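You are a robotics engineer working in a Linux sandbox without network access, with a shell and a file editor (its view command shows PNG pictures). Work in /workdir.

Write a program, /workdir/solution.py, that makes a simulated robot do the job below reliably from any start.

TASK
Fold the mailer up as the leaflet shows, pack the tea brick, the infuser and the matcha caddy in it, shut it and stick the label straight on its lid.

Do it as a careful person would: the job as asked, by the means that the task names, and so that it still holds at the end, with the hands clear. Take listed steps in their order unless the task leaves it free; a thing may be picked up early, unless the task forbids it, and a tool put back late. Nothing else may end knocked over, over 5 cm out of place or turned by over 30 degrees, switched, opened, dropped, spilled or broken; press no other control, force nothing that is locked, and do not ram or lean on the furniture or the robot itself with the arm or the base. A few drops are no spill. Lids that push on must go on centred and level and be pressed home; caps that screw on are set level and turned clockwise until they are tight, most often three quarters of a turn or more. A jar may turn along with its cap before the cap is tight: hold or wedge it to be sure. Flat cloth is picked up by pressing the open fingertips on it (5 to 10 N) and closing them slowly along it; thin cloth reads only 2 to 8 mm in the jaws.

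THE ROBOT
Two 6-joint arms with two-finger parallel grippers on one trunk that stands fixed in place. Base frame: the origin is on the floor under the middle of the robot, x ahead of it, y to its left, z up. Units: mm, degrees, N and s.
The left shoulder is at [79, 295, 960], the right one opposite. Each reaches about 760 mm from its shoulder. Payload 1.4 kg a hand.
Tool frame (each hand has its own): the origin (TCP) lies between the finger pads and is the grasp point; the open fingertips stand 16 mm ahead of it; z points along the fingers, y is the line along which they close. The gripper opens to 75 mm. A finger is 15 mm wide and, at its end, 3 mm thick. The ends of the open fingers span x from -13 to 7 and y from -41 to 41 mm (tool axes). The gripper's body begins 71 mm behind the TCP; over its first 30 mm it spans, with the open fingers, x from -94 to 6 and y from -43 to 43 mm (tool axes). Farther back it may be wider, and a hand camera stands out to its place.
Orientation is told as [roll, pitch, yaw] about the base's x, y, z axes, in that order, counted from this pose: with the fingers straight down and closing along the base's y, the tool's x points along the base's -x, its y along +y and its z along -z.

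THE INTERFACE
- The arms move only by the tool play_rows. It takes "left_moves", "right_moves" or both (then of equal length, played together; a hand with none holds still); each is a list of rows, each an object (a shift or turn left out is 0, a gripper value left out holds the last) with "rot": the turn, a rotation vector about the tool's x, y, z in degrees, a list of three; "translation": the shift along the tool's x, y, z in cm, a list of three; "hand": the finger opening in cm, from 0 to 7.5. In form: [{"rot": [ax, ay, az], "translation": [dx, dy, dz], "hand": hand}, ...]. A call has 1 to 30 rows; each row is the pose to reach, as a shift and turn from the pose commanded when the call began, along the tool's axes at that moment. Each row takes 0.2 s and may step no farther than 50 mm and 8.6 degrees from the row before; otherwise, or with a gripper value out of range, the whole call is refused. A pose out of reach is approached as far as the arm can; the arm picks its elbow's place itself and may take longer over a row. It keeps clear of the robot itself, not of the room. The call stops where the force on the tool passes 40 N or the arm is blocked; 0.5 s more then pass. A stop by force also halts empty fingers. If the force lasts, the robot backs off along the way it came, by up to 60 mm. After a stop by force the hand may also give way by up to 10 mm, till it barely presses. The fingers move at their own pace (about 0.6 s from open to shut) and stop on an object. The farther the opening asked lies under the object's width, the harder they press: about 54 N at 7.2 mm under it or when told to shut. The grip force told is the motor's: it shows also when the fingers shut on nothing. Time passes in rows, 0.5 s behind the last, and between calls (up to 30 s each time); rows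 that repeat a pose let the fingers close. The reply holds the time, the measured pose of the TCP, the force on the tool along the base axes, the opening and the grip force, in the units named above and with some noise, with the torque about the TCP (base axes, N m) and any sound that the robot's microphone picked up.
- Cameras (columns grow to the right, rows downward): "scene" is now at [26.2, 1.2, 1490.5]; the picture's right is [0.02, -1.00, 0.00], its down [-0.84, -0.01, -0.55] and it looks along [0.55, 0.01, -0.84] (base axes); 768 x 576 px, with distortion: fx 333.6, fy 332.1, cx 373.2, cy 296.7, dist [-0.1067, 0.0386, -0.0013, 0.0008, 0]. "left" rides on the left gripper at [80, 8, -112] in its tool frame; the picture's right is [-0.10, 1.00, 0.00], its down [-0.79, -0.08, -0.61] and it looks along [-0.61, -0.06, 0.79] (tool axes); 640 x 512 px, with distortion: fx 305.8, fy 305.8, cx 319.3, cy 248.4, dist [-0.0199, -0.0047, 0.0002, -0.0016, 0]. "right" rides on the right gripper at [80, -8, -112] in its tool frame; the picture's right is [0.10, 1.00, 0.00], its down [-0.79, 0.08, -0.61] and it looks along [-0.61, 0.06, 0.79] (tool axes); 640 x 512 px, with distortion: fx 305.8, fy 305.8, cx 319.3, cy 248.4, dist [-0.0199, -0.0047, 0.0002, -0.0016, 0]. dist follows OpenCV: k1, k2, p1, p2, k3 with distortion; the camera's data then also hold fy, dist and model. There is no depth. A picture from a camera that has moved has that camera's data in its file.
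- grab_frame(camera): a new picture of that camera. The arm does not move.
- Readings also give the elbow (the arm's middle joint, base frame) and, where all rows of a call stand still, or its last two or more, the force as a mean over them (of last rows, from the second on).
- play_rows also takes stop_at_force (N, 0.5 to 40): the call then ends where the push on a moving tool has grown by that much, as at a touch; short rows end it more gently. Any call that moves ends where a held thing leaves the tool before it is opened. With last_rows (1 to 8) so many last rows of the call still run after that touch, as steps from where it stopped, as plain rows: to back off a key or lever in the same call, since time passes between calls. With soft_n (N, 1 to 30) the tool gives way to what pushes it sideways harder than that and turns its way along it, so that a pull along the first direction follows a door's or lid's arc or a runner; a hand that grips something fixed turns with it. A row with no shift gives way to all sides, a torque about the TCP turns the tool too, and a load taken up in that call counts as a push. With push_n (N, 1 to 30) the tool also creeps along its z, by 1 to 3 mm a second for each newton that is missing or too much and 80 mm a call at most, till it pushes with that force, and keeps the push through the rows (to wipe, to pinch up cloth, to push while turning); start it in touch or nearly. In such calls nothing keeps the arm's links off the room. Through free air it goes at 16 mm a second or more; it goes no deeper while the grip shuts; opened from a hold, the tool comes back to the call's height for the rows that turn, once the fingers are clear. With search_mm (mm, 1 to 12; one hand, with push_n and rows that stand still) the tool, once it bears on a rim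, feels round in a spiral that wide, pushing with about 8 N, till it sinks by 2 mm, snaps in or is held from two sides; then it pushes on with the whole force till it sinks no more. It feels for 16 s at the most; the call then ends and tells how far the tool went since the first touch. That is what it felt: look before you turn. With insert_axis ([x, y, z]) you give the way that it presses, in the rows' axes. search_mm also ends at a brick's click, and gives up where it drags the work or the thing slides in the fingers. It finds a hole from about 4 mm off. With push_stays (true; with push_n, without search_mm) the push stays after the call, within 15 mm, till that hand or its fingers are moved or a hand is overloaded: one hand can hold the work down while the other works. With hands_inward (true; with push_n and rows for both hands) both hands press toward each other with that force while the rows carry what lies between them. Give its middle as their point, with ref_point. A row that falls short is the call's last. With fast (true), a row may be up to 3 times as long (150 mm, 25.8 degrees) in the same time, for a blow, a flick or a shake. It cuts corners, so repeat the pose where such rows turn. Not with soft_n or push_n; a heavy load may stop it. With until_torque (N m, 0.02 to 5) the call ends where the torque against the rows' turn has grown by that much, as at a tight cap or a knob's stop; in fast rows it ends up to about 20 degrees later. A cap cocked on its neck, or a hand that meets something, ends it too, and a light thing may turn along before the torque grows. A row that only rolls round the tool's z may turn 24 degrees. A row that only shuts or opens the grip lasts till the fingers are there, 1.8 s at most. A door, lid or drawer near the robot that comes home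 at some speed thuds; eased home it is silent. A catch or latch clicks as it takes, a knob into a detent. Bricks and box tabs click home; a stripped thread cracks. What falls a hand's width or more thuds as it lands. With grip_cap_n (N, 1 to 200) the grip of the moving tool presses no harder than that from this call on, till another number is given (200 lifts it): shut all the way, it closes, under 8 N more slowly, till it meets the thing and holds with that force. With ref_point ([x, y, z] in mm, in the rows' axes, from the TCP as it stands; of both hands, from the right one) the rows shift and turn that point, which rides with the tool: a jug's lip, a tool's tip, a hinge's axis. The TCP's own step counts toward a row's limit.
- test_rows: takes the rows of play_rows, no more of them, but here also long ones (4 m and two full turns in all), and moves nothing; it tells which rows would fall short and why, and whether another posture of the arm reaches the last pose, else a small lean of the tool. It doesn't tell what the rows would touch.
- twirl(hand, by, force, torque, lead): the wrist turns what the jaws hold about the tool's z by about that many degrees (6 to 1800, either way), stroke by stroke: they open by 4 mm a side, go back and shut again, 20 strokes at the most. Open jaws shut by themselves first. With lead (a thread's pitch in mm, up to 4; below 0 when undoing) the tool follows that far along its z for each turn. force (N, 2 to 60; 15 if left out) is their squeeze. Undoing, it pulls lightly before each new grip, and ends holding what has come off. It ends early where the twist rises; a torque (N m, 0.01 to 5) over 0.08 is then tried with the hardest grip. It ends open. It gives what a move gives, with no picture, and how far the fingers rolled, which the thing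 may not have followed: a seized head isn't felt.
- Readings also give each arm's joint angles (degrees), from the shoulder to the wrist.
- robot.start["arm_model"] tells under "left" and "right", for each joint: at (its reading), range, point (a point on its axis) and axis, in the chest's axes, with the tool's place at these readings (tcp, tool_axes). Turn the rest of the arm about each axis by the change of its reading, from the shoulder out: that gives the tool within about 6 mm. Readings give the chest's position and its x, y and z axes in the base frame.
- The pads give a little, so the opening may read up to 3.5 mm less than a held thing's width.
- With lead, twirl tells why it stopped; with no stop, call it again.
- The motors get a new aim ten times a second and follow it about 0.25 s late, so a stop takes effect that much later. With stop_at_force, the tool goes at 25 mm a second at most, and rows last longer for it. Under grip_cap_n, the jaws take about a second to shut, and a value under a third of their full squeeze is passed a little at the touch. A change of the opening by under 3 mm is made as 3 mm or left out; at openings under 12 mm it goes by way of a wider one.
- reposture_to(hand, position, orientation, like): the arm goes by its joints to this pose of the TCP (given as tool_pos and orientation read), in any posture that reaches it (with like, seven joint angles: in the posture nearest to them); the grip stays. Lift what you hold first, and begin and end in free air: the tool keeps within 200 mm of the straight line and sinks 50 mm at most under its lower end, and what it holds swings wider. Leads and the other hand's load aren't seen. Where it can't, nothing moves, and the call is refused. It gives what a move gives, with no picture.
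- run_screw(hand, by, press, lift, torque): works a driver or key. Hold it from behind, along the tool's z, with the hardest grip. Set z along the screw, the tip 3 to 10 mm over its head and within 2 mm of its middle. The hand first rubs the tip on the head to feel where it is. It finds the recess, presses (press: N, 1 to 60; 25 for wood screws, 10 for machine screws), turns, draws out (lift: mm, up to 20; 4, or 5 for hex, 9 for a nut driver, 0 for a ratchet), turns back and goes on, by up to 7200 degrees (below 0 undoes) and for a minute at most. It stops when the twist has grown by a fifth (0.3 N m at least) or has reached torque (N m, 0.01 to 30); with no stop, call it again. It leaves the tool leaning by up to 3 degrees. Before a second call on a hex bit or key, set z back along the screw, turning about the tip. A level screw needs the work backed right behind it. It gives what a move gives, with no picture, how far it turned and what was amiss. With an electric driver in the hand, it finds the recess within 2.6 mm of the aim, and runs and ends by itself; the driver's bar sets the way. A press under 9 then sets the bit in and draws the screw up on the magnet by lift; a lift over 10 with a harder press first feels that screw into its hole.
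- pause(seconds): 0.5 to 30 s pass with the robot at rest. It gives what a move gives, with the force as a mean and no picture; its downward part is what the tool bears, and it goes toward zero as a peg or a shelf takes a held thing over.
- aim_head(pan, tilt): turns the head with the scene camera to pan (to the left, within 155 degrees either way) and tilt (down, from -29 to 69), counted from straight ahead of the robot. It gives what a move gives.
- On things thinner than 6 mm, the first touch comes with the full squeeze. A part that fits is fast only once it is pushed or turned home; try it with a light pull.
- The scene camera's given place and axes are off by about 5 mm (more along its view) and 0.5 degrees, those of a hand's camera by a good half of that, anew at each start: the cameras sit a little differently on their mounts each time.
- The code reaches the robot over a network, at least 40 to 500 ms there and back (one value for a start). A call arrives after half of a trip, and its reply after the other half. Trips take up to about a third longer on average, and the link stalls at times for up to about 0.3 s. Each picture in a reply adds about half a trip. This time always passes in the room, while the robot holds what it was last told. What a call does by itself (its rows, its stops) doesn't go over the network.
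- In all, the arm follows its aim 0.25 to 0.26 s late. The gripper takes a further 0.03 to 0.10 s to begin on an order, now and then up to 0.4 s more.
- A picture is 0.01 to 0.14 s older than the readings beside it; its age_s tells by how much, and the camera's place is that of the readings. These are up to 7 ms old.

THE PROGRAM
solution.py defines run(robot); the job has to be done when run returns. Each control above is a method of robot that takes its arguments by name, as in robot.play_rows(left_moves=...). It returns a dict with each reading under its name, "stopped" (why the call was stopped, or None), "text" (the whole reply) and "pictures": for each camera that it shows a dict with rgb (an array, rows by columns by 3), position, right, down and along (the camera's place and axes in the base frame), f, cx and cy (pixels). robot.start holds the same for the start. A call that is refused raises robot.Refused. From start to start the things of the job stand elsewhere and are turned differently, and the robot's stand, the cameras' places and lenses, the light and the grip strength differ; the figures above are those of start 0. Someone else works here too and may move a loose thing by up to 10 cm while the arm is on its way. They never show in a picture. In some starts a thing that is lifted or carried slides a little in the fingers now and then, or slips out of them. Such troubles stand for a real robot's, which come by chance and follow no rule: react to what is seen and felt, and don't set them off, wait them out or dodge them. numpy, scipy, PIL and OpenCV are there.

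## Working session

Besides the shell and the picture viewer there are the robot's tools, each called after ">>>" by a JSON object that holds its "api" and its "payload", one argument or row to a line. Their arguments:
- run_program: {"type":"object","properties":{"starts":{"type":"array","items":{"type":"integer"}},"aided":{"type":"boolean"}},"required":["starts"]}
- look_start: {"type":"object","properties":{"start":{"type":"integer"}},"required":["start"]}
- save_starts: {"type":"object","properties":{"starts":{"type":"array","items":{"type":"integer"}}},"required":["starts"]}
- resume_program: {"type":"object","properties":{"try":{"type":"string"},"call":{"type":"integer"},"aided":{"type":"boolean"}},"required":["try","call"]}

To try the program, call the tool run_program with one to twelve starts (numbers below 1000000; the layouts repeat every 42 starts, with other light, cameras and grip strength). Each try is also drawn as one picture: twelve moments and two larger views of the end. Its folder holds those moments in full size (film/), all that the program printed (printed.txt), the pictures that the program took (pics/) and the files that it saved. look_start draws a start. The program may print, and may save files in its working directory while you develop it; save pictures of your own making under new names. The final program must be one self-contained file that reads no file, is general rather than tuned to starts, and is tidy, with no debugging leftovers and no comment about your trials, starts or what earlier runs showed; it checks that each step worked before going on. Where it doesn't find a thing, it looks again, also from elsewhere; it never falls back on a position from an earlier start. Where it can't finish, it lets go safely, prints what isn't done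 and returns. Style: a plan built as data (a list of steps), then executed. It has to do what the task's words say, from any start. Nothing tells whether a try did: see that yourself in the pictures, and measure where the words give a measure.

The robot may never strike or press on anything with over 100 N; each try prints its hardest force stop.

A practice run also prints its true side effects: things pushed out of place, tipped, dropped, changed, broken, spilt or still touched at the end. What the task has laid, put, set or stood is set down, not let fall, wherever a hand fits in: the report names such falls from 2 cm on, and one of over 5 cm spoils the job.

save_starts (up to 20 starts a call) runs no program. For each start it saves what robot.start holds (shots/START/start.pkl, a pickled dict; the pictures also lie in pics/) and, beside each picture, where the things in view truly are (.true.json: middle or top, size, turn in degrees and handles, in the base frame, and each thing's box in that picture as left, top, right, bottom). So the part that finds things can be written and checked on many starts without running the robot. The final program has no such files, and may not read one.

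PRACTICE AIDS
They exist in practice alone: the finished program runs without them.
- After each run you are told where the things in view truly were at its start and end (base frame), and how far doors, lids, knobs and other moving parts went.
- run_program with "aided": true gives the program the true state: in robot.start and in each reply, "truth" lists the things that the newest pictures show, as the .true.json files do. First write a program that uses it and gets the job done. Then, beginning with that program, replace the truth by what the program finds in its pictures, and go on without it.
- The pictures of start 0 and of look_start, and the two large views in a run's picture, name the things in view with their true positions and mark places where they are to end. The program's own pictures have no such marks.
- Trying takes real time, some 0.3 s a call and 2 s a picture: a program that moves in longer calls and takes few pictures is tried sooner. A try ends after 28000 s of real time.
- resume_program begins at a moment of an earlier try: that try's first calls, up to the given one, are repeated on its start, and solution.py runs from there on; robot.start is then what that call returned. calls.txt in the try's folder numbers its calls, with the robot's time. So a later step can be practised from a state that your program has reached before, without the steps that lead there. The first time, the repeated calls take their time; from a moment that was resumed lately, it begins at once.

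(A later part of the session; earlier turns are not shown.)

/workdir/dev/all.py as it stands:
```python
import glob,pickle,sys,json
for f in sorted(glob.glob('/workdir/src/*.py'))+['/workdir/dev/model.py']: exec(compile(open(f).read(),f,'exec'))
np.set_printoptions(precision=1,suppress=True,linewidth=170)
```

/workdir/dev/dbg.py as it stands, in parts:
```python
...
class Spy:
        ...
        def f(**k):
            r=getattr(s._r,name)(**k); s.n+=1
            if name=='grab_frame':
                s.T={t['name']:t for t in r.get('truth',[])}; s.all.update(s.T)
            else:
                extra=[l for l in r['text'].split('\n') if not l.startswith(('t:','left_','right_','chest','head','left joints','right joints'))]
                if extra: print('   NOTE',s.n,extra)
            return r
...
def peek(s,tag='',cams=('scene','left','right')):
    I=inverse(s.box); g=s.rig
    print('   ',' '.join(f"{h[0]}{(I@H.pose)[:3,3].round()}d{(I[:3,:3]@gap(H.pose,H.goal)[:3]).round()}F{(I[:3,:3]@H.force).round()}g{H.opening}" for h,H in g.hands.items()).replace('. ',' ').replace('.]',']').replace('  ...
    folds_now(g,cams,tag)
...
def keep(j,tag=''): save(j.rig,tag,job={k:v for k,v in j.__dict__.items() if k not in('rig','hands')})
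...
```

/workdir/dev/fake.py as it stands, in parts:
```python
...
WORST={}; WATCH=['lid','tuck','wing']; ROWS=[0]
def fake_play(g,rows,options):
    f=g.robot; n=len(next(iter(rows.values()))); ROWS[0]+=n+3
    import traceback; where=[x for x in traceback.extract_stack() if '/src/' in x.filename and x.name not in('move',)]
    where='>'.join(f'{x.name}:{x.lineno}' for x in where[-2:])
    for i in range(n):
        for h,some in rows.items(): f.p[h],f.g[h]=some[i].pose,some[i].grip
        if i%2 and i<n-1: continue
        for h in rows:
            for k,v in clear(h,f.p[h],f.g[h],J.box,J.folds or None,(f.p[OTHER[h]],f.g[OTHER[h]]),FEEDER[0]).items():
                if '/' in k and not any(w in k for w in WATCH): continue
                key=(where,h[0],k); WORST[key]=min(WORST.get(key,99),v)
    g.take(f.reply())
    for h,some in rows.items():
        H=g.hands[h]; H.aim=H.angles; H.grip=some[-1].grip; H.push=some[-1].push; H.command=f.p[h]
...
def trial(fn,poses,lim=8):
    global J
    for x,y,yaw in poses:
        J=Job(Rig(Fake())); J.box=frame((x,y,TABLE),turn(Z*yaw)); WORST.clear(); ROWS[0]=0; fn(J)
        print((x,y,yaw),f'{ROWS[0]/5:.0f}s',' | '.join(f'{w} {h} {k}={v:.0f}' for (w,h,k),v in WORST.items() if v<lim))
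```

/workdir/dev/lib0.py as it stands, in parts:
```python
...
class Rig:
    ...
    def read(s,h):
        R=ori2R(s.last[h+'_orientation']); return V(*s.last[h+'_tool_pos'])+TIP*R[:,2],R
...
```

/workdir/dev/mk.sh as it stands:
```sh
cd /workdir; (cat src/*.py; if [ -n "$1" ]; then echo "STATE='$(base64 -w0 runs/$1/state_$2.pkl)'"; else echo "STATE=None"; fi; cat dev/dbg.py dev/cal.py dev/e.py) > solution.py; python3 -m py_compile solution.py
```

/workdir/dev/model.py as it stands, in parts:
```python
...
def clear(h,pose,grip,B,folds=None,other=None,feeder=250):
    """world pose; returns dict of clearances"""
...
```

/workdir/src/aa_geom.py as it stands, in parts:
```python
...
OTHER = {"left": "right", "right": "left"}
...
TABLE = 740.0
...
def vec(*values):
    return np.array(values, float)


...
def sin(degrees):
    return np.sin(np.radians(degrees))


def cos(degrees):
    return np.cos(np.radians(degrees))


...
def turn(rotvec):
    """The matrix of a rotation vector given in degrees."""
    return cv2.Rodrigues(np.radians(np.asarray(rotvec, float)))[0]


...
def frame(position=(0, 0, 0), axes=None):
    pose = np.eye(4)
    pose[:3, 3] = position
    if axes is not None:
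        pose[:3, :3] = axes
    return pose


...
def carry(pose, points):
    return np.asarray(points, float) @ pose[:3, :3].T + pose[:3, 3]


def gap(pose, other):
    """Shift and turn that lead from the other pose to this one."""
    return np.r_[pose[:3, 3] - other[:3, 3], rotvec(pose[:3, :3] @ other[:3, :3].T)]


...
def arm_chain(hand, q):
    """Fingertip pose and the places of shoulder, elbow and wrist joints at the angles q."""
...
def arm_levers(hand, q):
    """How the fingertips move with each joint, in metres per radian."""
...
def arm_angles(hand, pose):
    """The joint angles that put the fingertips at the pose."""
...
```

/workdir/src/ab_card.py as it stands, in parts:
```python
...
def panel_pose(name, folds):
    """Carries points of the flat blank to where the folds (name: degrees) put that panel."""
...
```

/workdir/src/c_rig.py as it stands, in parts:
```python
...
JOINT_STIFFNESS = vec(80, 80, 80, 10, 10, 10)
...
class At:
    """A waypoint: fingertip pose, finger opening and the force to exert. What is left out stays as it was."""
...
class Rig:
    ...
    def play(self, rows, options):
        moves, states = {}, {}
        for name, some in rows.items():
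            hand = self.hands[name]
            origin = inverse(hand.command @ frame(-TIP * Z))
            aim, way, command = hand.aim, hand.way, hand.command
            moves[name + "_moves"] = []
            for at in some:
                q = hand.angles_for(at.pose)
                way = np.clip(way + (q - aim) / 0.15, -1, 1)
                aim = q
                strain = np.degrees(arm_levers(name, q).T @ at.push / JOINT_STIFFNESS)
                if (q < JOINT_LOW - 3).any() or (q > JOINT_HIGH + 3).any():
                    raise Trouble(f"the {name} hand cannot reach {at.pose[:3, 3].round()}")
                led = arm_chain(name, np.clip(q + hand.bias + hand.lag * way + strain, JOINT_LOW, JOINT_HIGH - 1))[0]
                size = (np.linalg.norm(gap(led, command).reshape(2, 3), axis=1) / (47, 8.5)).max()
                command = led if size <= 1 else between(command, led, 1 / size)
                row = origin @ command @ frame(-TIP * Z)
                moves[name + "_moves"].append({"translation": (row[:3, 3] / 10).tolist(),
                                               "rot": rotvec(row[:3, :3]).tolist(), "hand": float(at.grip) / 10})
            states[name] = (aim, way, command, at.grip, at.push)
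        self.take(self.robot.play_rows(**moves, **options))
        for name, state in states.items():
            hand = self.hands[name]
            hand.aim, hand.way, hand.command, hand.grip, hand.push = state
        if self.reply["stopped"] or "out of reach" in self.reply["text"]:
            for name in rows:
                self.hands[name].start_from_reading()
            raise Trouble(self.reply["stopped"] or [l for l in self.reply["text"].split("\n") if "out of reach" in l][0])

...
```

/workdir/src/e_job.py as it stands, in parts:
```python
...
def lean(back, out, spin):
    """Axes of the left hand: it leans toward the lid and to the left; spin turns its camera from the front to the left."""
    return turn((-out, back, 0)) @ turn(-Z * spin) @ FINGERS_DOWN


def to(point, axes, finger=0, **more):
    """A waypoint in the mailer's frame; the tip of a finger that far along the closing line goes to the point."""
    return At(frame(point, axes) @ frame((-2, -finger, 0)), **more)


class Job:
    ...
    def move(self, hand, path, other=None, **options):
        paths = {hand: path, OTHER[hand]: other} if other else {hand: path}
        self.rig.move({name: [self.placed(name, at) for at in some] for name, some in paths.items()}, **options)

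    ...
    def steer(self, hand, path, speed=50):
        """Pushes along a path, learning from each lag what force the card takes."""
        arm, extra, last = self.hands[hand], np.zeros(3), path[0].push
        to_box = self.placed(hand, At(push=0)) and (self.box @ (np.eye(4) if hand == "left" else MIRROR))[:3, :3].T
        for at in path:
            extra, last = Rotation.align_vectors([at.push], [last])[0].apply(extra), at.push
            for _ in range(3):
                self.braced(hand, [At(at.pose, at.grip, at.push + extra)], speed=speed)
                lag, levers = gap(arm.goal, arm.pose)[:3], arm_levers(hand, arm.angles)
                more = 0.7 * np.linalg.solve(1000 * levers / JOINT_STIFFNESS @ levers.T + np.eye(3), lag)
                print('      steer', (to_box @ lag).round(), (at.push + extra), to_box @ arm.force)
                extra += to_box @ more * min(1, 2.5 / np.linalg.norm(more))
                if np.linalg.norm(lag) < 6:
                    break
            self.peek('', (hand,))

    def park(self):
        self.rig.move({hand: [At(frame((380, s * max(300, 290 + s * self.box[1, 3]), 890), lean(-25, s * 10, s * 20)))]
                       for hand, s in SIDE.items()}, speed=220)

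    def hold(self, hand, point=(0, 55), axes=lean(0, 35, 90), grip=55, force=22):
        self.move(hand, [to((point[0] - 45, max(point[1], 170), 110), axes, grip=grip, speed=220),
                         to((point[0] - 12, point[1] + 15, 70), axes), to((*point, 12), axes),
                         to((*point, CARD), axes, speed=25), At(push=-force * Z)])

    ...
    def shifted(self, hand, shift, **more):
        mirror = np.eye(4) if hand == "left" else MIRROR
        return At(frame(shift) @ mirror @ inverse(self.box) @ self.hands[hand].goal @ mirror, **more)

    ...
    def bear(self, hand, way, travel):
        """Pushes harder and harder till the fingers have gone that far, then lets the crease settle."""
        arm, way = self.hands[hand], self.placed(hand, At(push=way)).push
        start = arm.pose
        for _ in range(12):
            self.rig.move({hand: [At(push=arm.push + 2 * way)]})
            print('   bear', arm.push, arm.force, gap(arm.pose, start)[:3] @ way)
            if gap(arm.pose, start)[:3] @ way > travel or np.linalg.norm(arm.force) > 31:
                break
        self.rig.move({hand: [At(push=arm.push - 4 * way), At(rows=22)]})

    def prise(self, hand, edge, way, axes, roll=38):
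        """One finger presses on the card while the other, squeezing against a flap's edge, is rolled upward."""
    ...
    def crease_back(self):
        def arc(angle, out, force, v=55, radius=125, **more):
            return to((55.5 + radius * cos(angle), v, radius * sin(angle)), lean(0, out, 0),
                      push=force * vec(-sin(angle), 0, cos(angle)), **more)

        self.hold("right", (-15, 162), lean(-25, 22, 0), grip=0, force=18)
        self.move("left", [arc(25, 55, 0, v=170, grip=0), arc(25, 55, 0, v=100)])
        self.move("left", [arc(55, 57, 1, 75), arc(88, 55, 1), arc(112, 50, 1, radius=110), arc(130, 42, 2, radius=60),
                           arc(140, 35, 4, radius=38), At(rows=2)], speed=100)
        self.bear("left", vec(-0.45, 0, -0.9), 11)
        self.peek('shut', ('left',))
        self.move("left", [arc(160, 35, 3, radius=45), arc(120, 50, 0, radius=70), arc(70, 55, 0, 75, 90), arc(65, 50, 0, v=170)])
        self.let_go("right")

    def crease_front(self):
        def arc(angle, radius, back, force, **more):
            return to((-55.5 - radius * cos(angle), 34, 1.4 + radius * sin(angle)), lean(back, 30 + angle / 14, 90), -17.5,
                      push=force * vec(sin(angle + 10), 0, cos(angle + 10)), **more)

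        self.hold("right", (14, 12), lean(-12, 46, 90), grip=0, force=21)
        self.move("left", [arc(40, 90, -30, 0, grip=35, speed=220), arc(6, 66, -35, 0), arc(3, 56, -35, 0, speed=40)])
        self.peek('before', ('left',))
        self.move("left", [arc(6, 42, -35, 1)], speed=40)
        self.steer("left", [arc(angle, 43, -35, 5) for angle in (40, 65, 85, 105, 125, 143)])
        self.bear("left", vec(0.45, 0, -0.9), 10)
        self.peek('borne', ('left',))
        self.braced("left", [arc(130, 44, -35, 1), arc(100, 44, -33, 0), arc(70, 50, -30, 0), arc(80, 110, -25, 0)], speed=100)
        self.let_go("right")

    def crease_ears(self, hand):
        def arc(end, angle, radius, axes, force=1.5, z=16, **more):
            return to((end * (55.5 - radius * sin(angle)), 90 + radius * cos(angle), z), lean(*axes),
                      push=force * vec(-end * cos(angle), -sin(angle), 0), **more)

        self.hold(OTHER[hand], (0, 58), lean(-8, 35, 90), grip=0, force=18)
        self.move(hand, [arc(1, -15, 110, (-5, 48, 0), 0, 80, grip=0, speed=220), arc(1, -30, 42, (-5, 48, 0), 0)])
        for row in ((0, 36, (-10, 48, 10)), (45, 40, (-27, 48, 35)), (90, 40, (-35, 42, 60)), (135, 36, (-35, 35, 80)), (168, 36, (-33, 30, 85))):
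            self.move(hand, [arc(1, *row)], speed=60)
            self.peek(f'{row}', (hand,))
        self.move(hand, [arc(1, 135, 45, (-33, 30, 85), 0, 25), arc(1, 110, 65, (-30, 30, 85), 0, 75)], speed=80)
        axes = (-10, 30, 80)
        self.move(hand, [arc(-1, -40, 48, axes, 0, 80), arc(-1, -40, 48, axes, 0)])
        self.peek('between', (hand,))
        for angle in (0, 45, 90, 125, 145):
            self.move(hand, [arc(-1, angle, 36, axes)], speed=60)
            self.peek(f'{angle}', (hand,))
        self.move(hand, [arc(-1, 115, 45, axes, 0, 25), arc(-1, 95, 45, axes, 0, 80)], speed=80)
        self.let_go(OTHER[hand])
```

```bash
cd /workdir && python3 - <<'E'
s=open('src/e_job.py').read()
s=s.replace('self.hold("right", (14, 12), lean(-12, 46, 90), grip=0, force=21)','self.hold("right", (32, 32), lean(-3, 30, 90), grip=0, force=21)')
s=s.replace("                print('      steer', (to_box @ lag).round(), (at.push + extra), to_box @ arm.force)\n","                self.note('steer', (to_box @ lag).round(), (at.push + extra))\n")
s=s.replace("            print('   bear', arm.push, arm.force, gap(arm.pose, start)[:3] @ way)\n","")
s=s.replace("            self.peek('', (hand,))\n\n    def park","\n    def park")
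s=s.replace("        self.rig.move({hand: [At(push=arm.push - 4 * way), At(rows=22)]})","        self.note('bear', arm.push, arm.force, gap(arm.pose, start)[:3] @ way)\n        self.rig.move({hand: [At(push=arm.push - 4 * way), At(rows=22)]})")
open('src/e_job.py','w').write(s)
s=open('src/c_rig.py').read()
s=s.replace("""at.push / JOINT_STIFFNESS)
""","""at.push / JOINT_STIFFNESS)
                strain /= max(1, np.abs(strain).max() / 13.5)
""")
open('src/c_rig.py','w').write(s)
E
echo "Job.note=lambda s,*a:print('     ',*a)" >> dev/dbg.py
cat > dev/e.py <<'E'
def go(j):
    j.crease_front(); j.locate(); keep(j,'front')
    if j.folds['front']<70: return
    j.crease_back(); j.locate(); keep(j,'back')
    if j.folds['lid']>8: return
    j.crease_ears('left'); j.locate(); j.peek(); keep(j,'ears')
E
python3 - <<'E'
exec(open('/workdir/dev/fake.py').read())
Job.bear=Job.note=lambda *a:None
trial(lambda j:(j.folds.update(back=55),j.crease_front(),j.park()),[(415,-29,16),(415,120,20),(440,120,20)],12)
E
sh dev/mk.sh 031_start1 65
```

```text
(415, -29, 16) 26s crease_front:169 l plate=7
(415, 120, 20) 26s crease_front:169 l plate=7
(440, 120, 20) 26s crease_front:168>hold:64 r J3=-11 | steer:51>braced:42 r J3=-10 | crease_front:175>braced:42 r J3=-10 | crease_front:176>let_go:69 r J3=-10
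```

>>> {"api": "resume_program", "payload": {
  "try": "031_start1",
  "call": 65,
  "aided": true
}}

```text
start 1: the program ran to its end; ended at 222 s after 78 calls; force stops 0; side effects: none; picture: runs/038_start1/film.png
truly, at the start (base frame, mm): mailer middle [392.0, -33.0, 741.0], turned -89.0 degrees; tea brick middle [466.0, 345.0, 755.0], turned -75.0 degrees; mailer inside top [396.0, -33.0, 743.0], turned -89.0 degrees; infuser middle [546.0, 365.0, 757.0], turned -79.0 degrees; matcha caddy middle [386.0, 338.0, 757.0], turned -79.0 degrees; label middle [458.0, -340.0, 815.0], turned -92.0 degrees; label feeder middle [498.0, -341.0, 777.0], turned -92.0 degrees; mailer right inner wall middle [396.0, -215.0, 741.0], turned to 0.0 degrees (shut 90.0, open 0.0); mailer right wall top middle [395.0, -185.0, 741.0], turned to 0.0 degrees (shut 90.0, open 0.0); order tray middle [470.0, 349.0, 744.0], turned -79.0 degrees; mailer right front ear middle [313.0, -149.0, 741.0], turned to -0.0 degrees (shut 90.0, open 0.0); mailer right outer wall middle [395.0, -154.0, 741.0], turned to -0.0 degrees (shut 90.0, open 0.0); mailer right back ear middle [476.0, -146.0, 741.0], turned to 0.0 degrees (shut 90.0, open 0.0); mailer front wall middle [309.0, -35.0, 741.0], turned to 0.0 degrees (shut 90.0, open 0.0)
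truly, at the end (base frame, mm): mailer middle [422.0, -29.0, 741.0], turned -79.0 degrees; tea brick middle [466.0, 345.0, 755.0], turned -75.0 degrees; mailer inside top [426.0, -28.0, 743.0], turned -79.0 degrees; infuser middle [546.0, 365.0, 757.0], turned -79.0 degrees; matcha caddy middle [386.0, 338.0, 757.0], turned -79.0 degrees; label middle [458.0, -340.0, 815.0], turned -92.0 degrees; label feeder middle [498.0, -341.0, 777.0], turned -92.0 degrees; order tray middle [470.0, 349.0, 744.0], turned -79.0 degrees; mailer right inner wall middle [459.0, -208.0, 742.0], turned to 0.7 degrees (shut 90.0, open 0.0); mailer right front ear middle [384.0, -153.0, 767.0], turned to -13.3 degrees (shut 90.0, open 0.0); mailer left inner wall middle [386.0, 149.0, 742.0], turned to 0.1 degrees (shut 90.0, open 0.0); mailer right wall top middle [453.0, -178.0, 742.0], turned to -0.8 degrees (shut 90.0, open 0.0); mailer left wall top middle [392.0, 120.0, 742.0], turned to 1.0 degrees (shut 90.0, open 0.0); mailer left lid wing middle [473.0, 85.0, 850.0], turned to 11.6 degrees (shut 90.0, open 0.0); mailer right outer wall middle [446.0, -148.0, 742.0], turned to 0.6 degrees (shut 90.0, open 0.0); mailer right lid wing middle [517.0, -114.0, 850.0], turned to 0.0 degrees (shut 90.0, open 0.0)
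truly, parts that move: mailer right inner wall turns from 90 (shut) to 0 (open) degrees: 0 at the start, 0 to 0.9 on the way, 0.7 at the end; mailer right wall top turns from 90 (shut) to 0 (open) degrees: 0 at the start, -0.8 to 0.4 on the way, -0.8 at the end; mailer right front ear turns from 90 (shut) to 0 (open) degrees: -0 at the start, -27.9 to 0.7 on the way, -13.3 at the end; mailer right outer wall turns from 90 (shut) to 0 (open) degrees: -0 at the start, -0.1 to 1.5 on the way, 0.6 at the end; mailer right back ear turns from 90 (shut) to 0 (open) degrees: 0 at the start, -33.7 to 0.1 on the way, -15.2 at the end; mailer front wall turns from 90 (shut) to 0 (open) degrees: 0 at the start, 0 to 146.8 on the way, 87.5 at the end; mailer left inner wall turns from 90 (shut) to 0 (open) degrees: -0 at the start, -0 to 0.1 on the way, 0.1 at the end; mailer left wall top turns from 90 (shut) to 0 (open) degrees: 0.2 at the start, 0.2 to 3.5 on the way, 1 at the end
```

```bash
cd /workdir && dev/l | cut -c1-220 | sed 's/ r\[.*//'
```

```text
== runs/038_start1
    l[-96 33 15]d[ 1 -2 0]F[-1 3 1]g34.9
68 before f=15 b=40 (415, -29, 741, 16, 0)
      steer [-7.  1. -8.] [3.8 0.  3.2]
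      steer [-5.  1. -6.] [ 3.3 -0.2  2.4]
      steer [-5.  1. -5.] [ 2.9 -0.4  1.7]
      steer [7. 2. 6.] [ 2.8 -0.5  0.1]
      steer [5. 1. 4.] [3.3 0.1 1. ]
      steer [4. 1. 3.] [3.7 0.4 1.5]
      steer [3. 1. 1.] [4.3 0.6 0.4]
      steer [ 1. -0. -1.] [ 4.6  0.7 -1.2]
      steer [-2.  0.  1.] [ 4.   0.5 -2.9]
      steer [ 2.  0. -2.] [ 2.6  0.8 -3.5]
      bear [ 12.6   4.5 -25.1] [-4.7 -5.4 13.9] 8.980924908570659
    l[-9 38 30]d[-1 2 -7]F[-6 -3 13]g34.7
93 borne f=147 b=40 lfe=-28 rfe=-28 (416, -29, 741, 15, 0)
97 locate f=88 b=40 lw=12 rfe=-13 (416, -28, 741, 15, 0)
SAVED 97 front t=156 real=101
      bear [ -6.8  -1.8 -12.1] [ 5.8  2.  14. ] 12.537536224956686
    l[ 6 57 27]d[-22  2  2]F[ 1 2 12]g0.0
107 shut f=88 b=150 lbe=-34 lw=12 rfe=-13 rbe=-34 (414, -28, 741, 16, 0)
111 locate f=88 b=88 lw=12 rfe=-13 (414, -28, 742, 16, 0)
SAVED 111 back t=186 real=170
    l[ 48 129 13]d[-9 3 -4]F[ 5 -1 -5]g0.0
115 (0, 36, (-10, 48, 10)) f=87 b=88 lbe=16 rfe=-13 rbe=-15 (414, -28, 741, 16, 0)
    l[ 24 118 17]d[-4 -0 -1]F[2 0 4]g0.0
117 (45, 40, (-27, 48, 35)) f=87 b=88 lfe=-13 lbe=48 rfe=-13 rbe=-15 (414, -28, 741, 16, 0)
    l[15 87 19]d[-1 -2 1]F[-2 3 5]g0.0
119 (90, 40, (-35, 42, 60)) f=87 b=88 lfe=-13 lbe=99 rfe=-13 rbe=-15 (414, -28, 741, 16, 0)
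    l[34 60 20]d[ 4 -3 3]F[-2 6 4]g0.0
121 (135, 36, (-35, 35, 80)) f=87 b=85 lbe=148 lw=12 rfe=-13 rbe=-15 (414, -28, 741, 16, 0)
    l[52 55 19]d[4 2 2]F[-3 6 2]g0.0
123 (168, 36, (-33, 30, 85)) f=87 b=80 lbe=170 lw=12 rfe=-13 rbe=-15 (414, -28, 741, 16, 0)
    l[-85 125 15]d[ 1 0 -2]F[-1 0 3]g0.0
126 between f=87 b=79 lfe=-13 rfe=-13 rbe=-15 (414, -28, 741, 16, 0)
    l[-51 125 17]d[ 4 1 -0]F[-3 2 2]g0.0
128 0 f=95 b=79 lfe=8 rfe=-13 rbe=-15 (414, -28, 741, 16, 0)
    l[-43 122 13]d[-13  9 -4]F[-8 7 5]g0.0
130 45 f=101 b=79 lfe=21 lbe=88 rfe=-13 rbe=-15 (415, -28, 742, 16, 0)
    l[-41 109  7]d[-22 21 -10]F[-6 8 5]g0.0
132 90 f=106 b=79 lfe=20 lo=-4 lt=3 rfe=-13 rbe=-15 (420, -29, 743, 13, 1)
    l[-42 106  7]d[-17 38 -10]F[-5 15 8]g0.0
134 125 f=107 b=79 lfe=20 lo=-4 lt=4 rfe=-13 rbe=-15 (420, -29, 743, 13, 1)
    l[-44 104  7]d[-10 45 -10]F[-2 16 10]g0.0
136 145 f=106 b=79 lfe=19 lo=-4 lt=3 rfe=-13 rbe=-15 (420, -29, 743, 13, 1)
140 locate f=88 b=80 lw=12 rfe=-13 (422, -29, 741, 11, 0)
    l[ 21 330 152]d[-0 -1 2]F[-1 -2 -3]g0.0
143  f=88 b=80 lw=12 rfe=-13 (422, -29, 741, 11, 0)
SAVED 143 ears t=222 real=276
```

```bash
cd /workdir && python3 - <<'E'
s=open('src/e_job.py').read()
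a=s.index("    def crease_ears")
s=s[:a]+'''    def clamp(self, hand):
        """Pinches the front wall and presses it on the table."""
        axes = lean(0, 30, 90)
        self.move(hand, [to((-70, 150, 110), axes, grip=45, speed=220), to((-56, 55, 75), axes), to((-55.5, 35, 22), axes, speed=80),
                         At(grip=0, rows=5), At(push=-12 * Z)])

    def unclamp(self, hand):
        self.move(hand, [At(push=0, rows=4), At(grip=40, rows=3), self.shifted(hand, (0, 25, 60)), self.shifted(hand, (-20, 110, 100))])

    def crease_ear(self, hand, end):
        def arc(angle, radius, z, axes, force=1.3, **more):
            return to((end * (55.5 - radius * sin(angle)), 90 + radius * cos(angle), z), lean(*axes),
                      push=force * vec(-end * cos(angle), -sin(angle), 0), **more)

        if end > 0:
            self.move(hand, [arc(-20, 110, 80, (-5, 48, 0), 0, grip=0, speed=220), arc(-40, 48, 16, (-5, 48, 0), 0)])
            rows = ((0, 38, 16, (-10, 48, 10)), (45, 40, 17, (-27, 48, 35)), (90, 40, 18, (-35, 42, 60)), (125, 38, 18, (-35, 40, 75)), (145, 38, 18, (-35, 38, 80)))
            away = [arc(115, 45, 20, (-35, 38, 80), 0), arc(105, 62, 40, (-35, 35, 80), 0), arc(95, 75, 80, (-33, 30, 85), 0)]
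        else:
            self.move(hand, [arc(-40, 60, 80, (-15, 35, 90), 0, grip=0), arc(-45, 50, 16, (-20, 40, 90), 0)])
            rows = ((0, 38, 16, (-20, 42, 90)), (45, 40, 18, (-20, 42, 90)), (90, 40, 20, (-15, 38, 75)), (120, 38, 20, (-10, 30, 55)), (138, 38, 20, (-8, 28, 45)))
            away = [arc(105, 42, 22, (-12, 28, 45), 0), arc(100, 42, 80, (-15, 25, 45), 0)]
        for row in rows:
            self.move(hand, [arc(*row)], speed=60)
            self.peek(f'{row}', (hand,))
        self.move(hand, [At(rows=20)] + away, speed=80)
        self.peek('away', (hand,))

    def roll_side(self, hand):
        def arc(outer, inner, out, opening, force, reach=40, **more):
            pose = panel_pose("left inner", {"left outer": outer, "left top": inner / 2, "left inner": inner / 2})
            return to(carry(pose, (-5, 155.1 + reach, 0)), lean(0, out, 0) @ turn(Y * -25), -opening / 2, grip=opening,
                      push=force * pose[:3, 2], **more)

        axes = lean(0, 52, 0) @ turn(Y * -25)
        self.move(hand, [to((-15, 200, 90), axes, grip=0, speed=220), to((-5, 222, 15), axes), to((-5, 216, 3), axes, speed=40), to((-5, 196, 3), axes, speed=40)])
        self.peek('under', (hand,))
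        for row in ((20, 15, 52, 0, 1), (50, 18, 52, 0, 1), (85, 20, 50, 0, 1.5), (90, 55, 40, 30, 2.5), (90, 90, 25, 70, 2.5), (90, 115, 15, 55, 2.5), (90, 140, 6, 36, 2), (90, 165, 0, 20, 1), (90, 180, 0, 10, 0)):
            self.move(hand, [arc(*row)], speed=60)
            self.peek(f'{row}', (hand,))
        self.move(hand, [At(grip=0, rows=5)])
        self.peek('pinch', (hand,))
        self.move(hand, [At(grip=35, rows=3), self.shifted(hand, (-10, 0, 70))])
'''
s=s.replace('self.hold("right", (-15, 162), lean(-25, 22, 0)','self.hold("right", (-12, 138), lean(-22, 30, 0)')
open('src/e_job.py','w').write(s)
E
cat > dev/e.py <<'E'
def go(j):
    j.prise('left',(-8,207),(0,1),lean(-25,0,0),roll=28); j.locate(); keep(j,'prised')
    j.clamp('right'); j.peek('clamp',('right',)); j.crease_ear('left',1); j.crease_ear('left',-1); keep(j,'ears')
    j.roll_side('left'); j.unclamp('right'); j.locate(); j.peek(); keep(j,'side')
E
python3 - <<'E'
exec(open('/workdir/dev/fake.py').read()); exec(open('/workdir/dev/e.py').read())
Job.bear=Job.note=keep=lambda *a:None
print(lean(0,0,0)@turn(Y*-25)-lean(-25,0,0))
trial(lambda j:(j.folds.update(back=88),go(j)),[(415,-29,16),(415,120,16),(390,120,10)],8)
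E
sh dev/mk.sh 038_start1 111
```

```text
[[0. 0. 0.]
 [0. 0. 0.]
 [0. 0. 0.]]
(415, -29, 16) 79s crease_ear:201 l tray=7 | crease_ear:201 l left wing/slide=6 | crease_ear:203 l lid/slide=3 | crease_ear:201 l left wing/body=6 | crease_ear:201 l lid/body=4 | crease_ear:203 l lid/body=1 | crease_ear:203 l left wing/body=1 | roll_side:213 l plate=4 | roll_side:213 l tray=-19 | roll_side:216 l tray=-3
(415, 120, 16) 79s crease_ear:201 l tray=7 | crease_ear:201 l left wing/slide=6 | crease_ear:201 l J3=3 | crease_ear:203 l lid/slide=3 | crease_ear:197 l J3=1 | crease_ear:201 l left wing/body=6 | crease_ear:201 l lid/body=4 | crease_ear:203 l lid/body=1 | crease_ear:203 l left wing/body=1 | roll_side:213 l plate=4 | roll_side:213 l tray=-19 | roll_side:216 l tray=-3
(390, 120, 10) 78s crease_ear:201 l tray=-2 | crease_ear:201 l left wing/slide=6 | crease_ear:201 l J3=3 | crease_ear:203 l lid/slide=3 | crease_ear:197 l J3=0 | crease_ear:201 l left wing/body=6 | crease_ear:201 l lid/body=4 | crease_ear:203 l lid/body=1 | crease_ear:203 l left wing/body=1 | roll_side:213 l plate=7 | roll_side:213 l tray=-19 | roll_side:216 l tray=-8
```

>>> {"api": "resume_program", "payload": {
  "try": "038_start1",
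  "call": 111,
  "aided": true
}}

```text
start 1: the program ran to its end; ended at 190 s after 1 calls; force stops 0; side effects: to box left side is still touched; picture: runs/039_start1/film.png
truly, at the start (base frame, mm): mailer middle [392.0, -33.0, 741.0], turned -89.0 degrees; tea brick middle [466.0, 345.0, 755.0], turned -75.0 degrees; mailer inside top [396.0, -33.0, 743.0], turned -89.0 degrees; infuser middle [546.0, 365.0, 757.0], turned -79.0 degrees; matcha caddy middle [386.0, 338.0, 757.0], turned -79.0 degrees; label middle [458.0, -340.0, 815.0], turned -92.0 degrees; label feeder middle [498.0, -341.0, 777.0], turned -92.0 degrees; mailer right inner wall middle [396.0, -215.0, 741.0], turned to 0.0 degrees (shut 90.0, open 0.0); mailer right wall top middle [395.0, -185.0, 741.0], turned to 0.0 degrees (shut 90.0, open 0.0); order tray middle [470.0, 349.0, 744.0], turned -79.0 degrees; mailer right front ear middle [313.0, -149.0, 741.0], turned to -0.0 degrees (shut 90.0, open 0.0); mailer right outer wall middle [395.0, -154.0, 741.0], turned to -0.0 degrees (shut 90.0, open 0.0); mailer right back ear middle [476.0, -146.0, 741.0], turned to 0.0 degrees (shut 90.0, open 0.0); mailer front wall middle [309.0, -35.0, 741.0], turned to 0.0 degrees (shut 90.0, open 0.0)
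truly, at the end (base frame, mm): mailer middle [414.0, -28.0, 742.0], turned -74.0 degrees; tea brick middle [466.0, 345.0, 755.0], turned -75.0 degrees; mailer inside top [418.0, -27.0, 743.0], turned -74.0 degrees; infuser middle [546.0, 365.0, 757.0], turned -79.0 degrees; matcha caddy middle [386.0, 338.0, 757.0], turned -79.0 degrees; label middle [458.0, -340.0, 815.0], turned -92.0 degrees; mailer left inner wall middle [365.0, 147.0, 742.0], turned to 0.0 degrees (shut 90.0, open 0.0); mailer left wall top middle [374.0, 118.0, 741.0], turned to 0.6 degrees (shut 90.0, open 0.0); mailer left outer wall middle [382.0, 88.0, 741.0], turned to -0.1 degrees (shut 90.0, open 0.0); mailer left front ear middle [324.0, 64.0, 767.0], turned to -13.3 degrees (shut 90.0, open 0.0); mailer left back ear middle [446.0, 98.0, 767.0], turned to -15.3 degrees (shut 90.0, open 0.0); mailer left lid wing middle [446.0, 86.0, 851.0], turned to 10.7 degrees (shut 90.0, open 0.0); label feeder middle [498.0, -341.0, 777.0], turned -92.0 degrees; mailer front wall middle [360.0, -44.0, 769.0], turned to 87.3 degrees (shut 90.0, open 0.0); mailer back wall middle [470.0, -13.0, 769.0], turned to 84.5 degrees (shut 90.0, open 0.0); mailer lid middle [477.0, -11.0, 850.0], turned to 0.7 degrees (shut 90.0, open 0.0)
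truly, parts that move: mailer right inner wall turns from 90 (shut) to 0 (open) degrees: 0 at the start, 0 to 0.9 on the way, 0.7 at the end; mailer right wall top turns from 90 (shut) to 0 (open) degrees: 0 at the start, -0.8 to 0.4 on the way, -0.8 at the end; mailer right front ear turns from 90 (shut) to 0 (open) degrees: -0 at the start, -27.9 to 0.7 on the way, -13.3 at the end; mailer right outer wall turns from 90 (shut) to 0 (open) degrees: -0 at the start, -0.1 to 1 on the way, 0 at the end; mailer right back ear turns from 90 (shut) to 0 (open) degrees: 0 at the start, -33.7 to 0.1 on the way, -15.3 at the end; mailer front wall turns from 90 (shut) to 0 (open) degrees: 0 at the start, 0 to 146.8 on the way, 87.3 at the end; mailer left inner wall turns from 90 (shut) to 0 (open) degrees: -0 at the start, -0 to -0 on the way, 0 at the end; mailer left wall top turns from 90 (shut) to 0 (open) degrees: 0.2 at the start, 0.2 to 0.6 on the way, 0.6 at the end
```

```bash
cd /workdir && dev/l | cut -c1-220 | sed 's/ r\[.*//; s/ lw=12//; s/ rfe=-13//; s/ rbe=-15//'
```

```text
== runs/039_start1
   NOTE 112 ["left hand out of reach, approached as far as the arm can: row 16 (row 16: the arm would meet the robot's body; short by 8.0 mm and 1.0 degrees)"]
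Traceback (most recent call last):
  File "solution.py", line 546, in move
    self.rig.move({name: [self.placed(name, at) for at in some] for name, some in paths.items()}, **options)
    ~~~~~~~~~~~~~^^^^^^^^^^^^^^^^^^^^^^^^^^^^^^^^^^^^^^^^^^^^^^^^^^^^^^^^^^^^^^^^^^^^^^^^^^^^^^^^^^^^^^^^^^^
  File "solution.py", line 469, in move
    self.play({name: some[first:first + 30] for name, some in rows.items()}, options)
    ~~~~~~~~~^^^^^^^^^^^^^^^^^^^^^^^^^^^^^^^^^^^^^^^^^^^^^^^^^^^^^^^^^^^^^^^^^^^^^^^^
  File "solution.py", line 500, in play
    raise Trouble(self.reply["stopped"] or [l for l in self.reply["text"].split("\n") if "out of reach" in l][0])
<run_path>.Trouble: left hand out of reach, approached as far as the arm can: row 16 (row 16: the arm would meet the robot's body; short by 8.0 mm and 1.0 degrees)
```

```bash
cd /workdir && python3 - <<'E'
s=open('dev/fake.py').read()
s=s.replace("""        for h in rows:
            for k,v in clear""","""        for h,some in rows.items():
            q=arm_angles(h,f.p[h]); st=np.degrees(arm_levers(h,q).T@some[i].push/JOINT_STIFFNESS); st/=max(1,np.abs(st).max()/13.5); f.c[h]=arm_chain(h,q+st)[0]
        for h in rows:
            for k,v in clear(h,f.c[h],f.g[h],J.box,None,(f.c.get(OTHER[h],f.p[OTHER[h]]),f.g[OTHER[h]])).items():
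                if k in('plate','arm') and np.any(rows[h][i].push): key=(where,h[0],'cmd'+k); WORST[key]=min(WORST.get(key,99),v)
            for k,v in clear""").replace("s.t=0","s.t=0; s.c={}")
open('dev/fake.py','w').write(s)
exec(open('/workdir/dev/fake.py').read())
Job.bear=Job.note=keep=lambda *a:None
trial(lambda j:(j.folds.update(back=88),j.prise('left',(-8,207),(0,1),lean(-25,0,0),roll=28)),[(415,-29,16),(415,120,16)],60)
B=frame((415,-29,TABLE),turn(Z*16)); p=B@to((-8,175,3),lean(-25,0,0)).pose; q=arm_angles('left',p); st=np.degrees(arm_levers('left',q).T@(-17*Z)/JOINT_STIFFNESS); print(q,st)
for a in (q,q+st): print(carry(arm_chain('left',a)[0],[(96,8,-122),(96,8,-154),(0,0,0)]))
E
tail -3 runs/039_start1/calls.txt
```

```text
(415, -29, 16) 16s prise:117 l J3=44 | prise:117 l plate=34 | prise:117 l tray=46 | prise:117 l front/slide=50 | prise:117 l lid/slide=51 | prise:117 l tuck/slide=41 | prise:117 l left wing/fb=39 | prise:117 l lid/fb=26 | prise:117 l tuck/fb=31 | prise:117 l left wing/slide=12 | prise:117 l cmdplate=2 | prise:120>press:95 l cmdplate=-17 | prise:120>press:95 l J3=45 | prise:120>press:95 l plate=34 | prise:120>press:95 l tray=46 | prise:120>press:95 l front/slide=50 | prise:120>press:95 l lid/fb=27 | prise:120>press:95 l tuck/slide=41 | prise:120>press:95 l left wing/slide=13 | prise:122 l cmdplate=-16 | prise:122 l J3=45 | prise:122 l plate=34 | prise:122 l tray=59 | prise:122 l front/slide=48 | prise:122 l back/slide=50 | prise:122 l lid/fb=32 | prise:122 l tuck/fb=44 | prise:122 l left wing/slide=13 | prise:122 l left wing/body=13 | prise:122 l tuck/body=45 | prise:125 l cmdplate=-6 | prise:125 l J3=50 | prise:125 l table=55 | prise:125 l plate=37 | prise:125 l base/slide=32 | prise:125 l front/slide=32 | prise:125 l lid/fb=13 | prise:125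 l tuck/body=38 | prise:125 l left wing/slide=12 | prise:125 l J4=41 | prise:125 l back/slide=27 | prise:125 l lid/body=14 | prise:125 l left front ear/slide=35 | prise:125 l lid/slide=11 | prise:127 l cmdplate=39 | prise:127 l J4=41 | prise:127 l table=48 | prise:127 l plate=51 | prise:127 l front/slide=29 | prise:127 l back/slide=21 | prise:127 l lid/slide=11 | prise:127 l tuck/body=39 | prise:127 l left wing/slide=12 | prise:128>let_go:69 l cmdplate=41 | prise:128>let_go:69 l J4=32 | prise:128>let_go:69 l table=48 | prise:128>let_go:69 l plate=49 | prise:128>let_go:69 l front/slide=29 | prise:128>let_go:69 l back/slide=21 | prise:128>let_go:69 l lid/slide=11 | prise:128>let_go:69 l tuck/body=39 | prise:128>let_go:69 l left wing/slide=12 | prise:128>let_go:69 l lid/fb=18 | prise:128>let_go:69 l tuck/fb=18
(415, 120, 16) 16s prise:117 l J3=31 | prise:117 l plate=34 | prise:117 l tray=46 | prise:117 l lid/fb=26 | prise:117 l tuck/slide=30 | prise:117 l left wing/fb=51 | prise:117 l lid/slide=33 | prise:117 l left wing/slide=12 | prise:117 l tuck/fb=31 | prise:117 l front/slide=50 | prise:117 l cmdplate=-5 | prise:120>press:95 l cmdplate=-23 | prise:120>press:95 l J3=31 | prise:120>press:95 l plate=34 | prise:120>press:95 l tray=46 | prise:120>press:95 l front/slide=50 | prise:120>press:95 l lid/fb=27 | prise:120>press:95 l tuck/slide=41 | prise:120>press:95 l left wing/slide=13 | prise:122 l cmdplate=-23 | prise:122 l J3=31 | prise:122 l plate=34 | prise:122 l tray=59 | prise:122 l front/slide=48 | prise:122 l back/slide=50 | prise:122 l lid/fb=32 | prise:122 l tuck/fb=44 | prise:122 l left wing/slide=13 | prise:122 l left wing/body=13 | prise:122 l tuck/body=45 | prise:125 l cmdplate=-18 | prise:125 l J3=33 | prise:125 l table=55 | prise:125 l plate=37 | prise:125 l base/slide=32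 | prise:125 l front/slide=32 | prise:125 l lid/fb=13 | prise:125 l tuck/body=38 | prise:125 l left wing/slide=12 | prise:125 l back/slide=27 | prise:125 l lid/body=14 | prise:125 l left front ear/slide=35 | prise:125 l lid/slide=11 | prise:127 l cmdplate=25 | prise:127 l J3=49 | prise:127 l table=48 | prise:127 l plate=51 | prise:127 l front/slide=29 | prise:127 l back/slide=21 | prise:127 l lid/slide=11 | prise:127 l tuck/body=39 | prise:127 l left wing/slide=12 | prise:128>let_go:69 l cmdplate=29 | prise:128>let_go:69 l J3=34 | prise:128>let_go:69 l table=48 | prise:128>let_go:69 l plate=49 | prise:128>let_go:69 l front/slide=29 | prise:128>let_go:69 l back/slide=21 | prise:128>let_go:69 l lid/slide=11 | prise:128>let_go:69 l tuck/body=39 | prise:128>let_go:69 l left wing/slide=12 | prise:128>let_go:69 l lid/fb=18 | prise:128>let_go:69 l tuck/fb=18
[-33.1  26.6 128.8   7.7  18.6 -46.3] [ 0.   3.9  2.5  4.5 -2.6  0. ]
[[225.4 107.  813.8]
 [212.4 103.3 842.8]
 [360.8 137.5 743.8]]
[[188.7 126.3 805.3]
 [181.1 120.7 835.9]
 [309.6 160.9 713.9]]
110 185.5 s play_rows
111 185.6 s grab_frame
112 189.5 s play_rows
```

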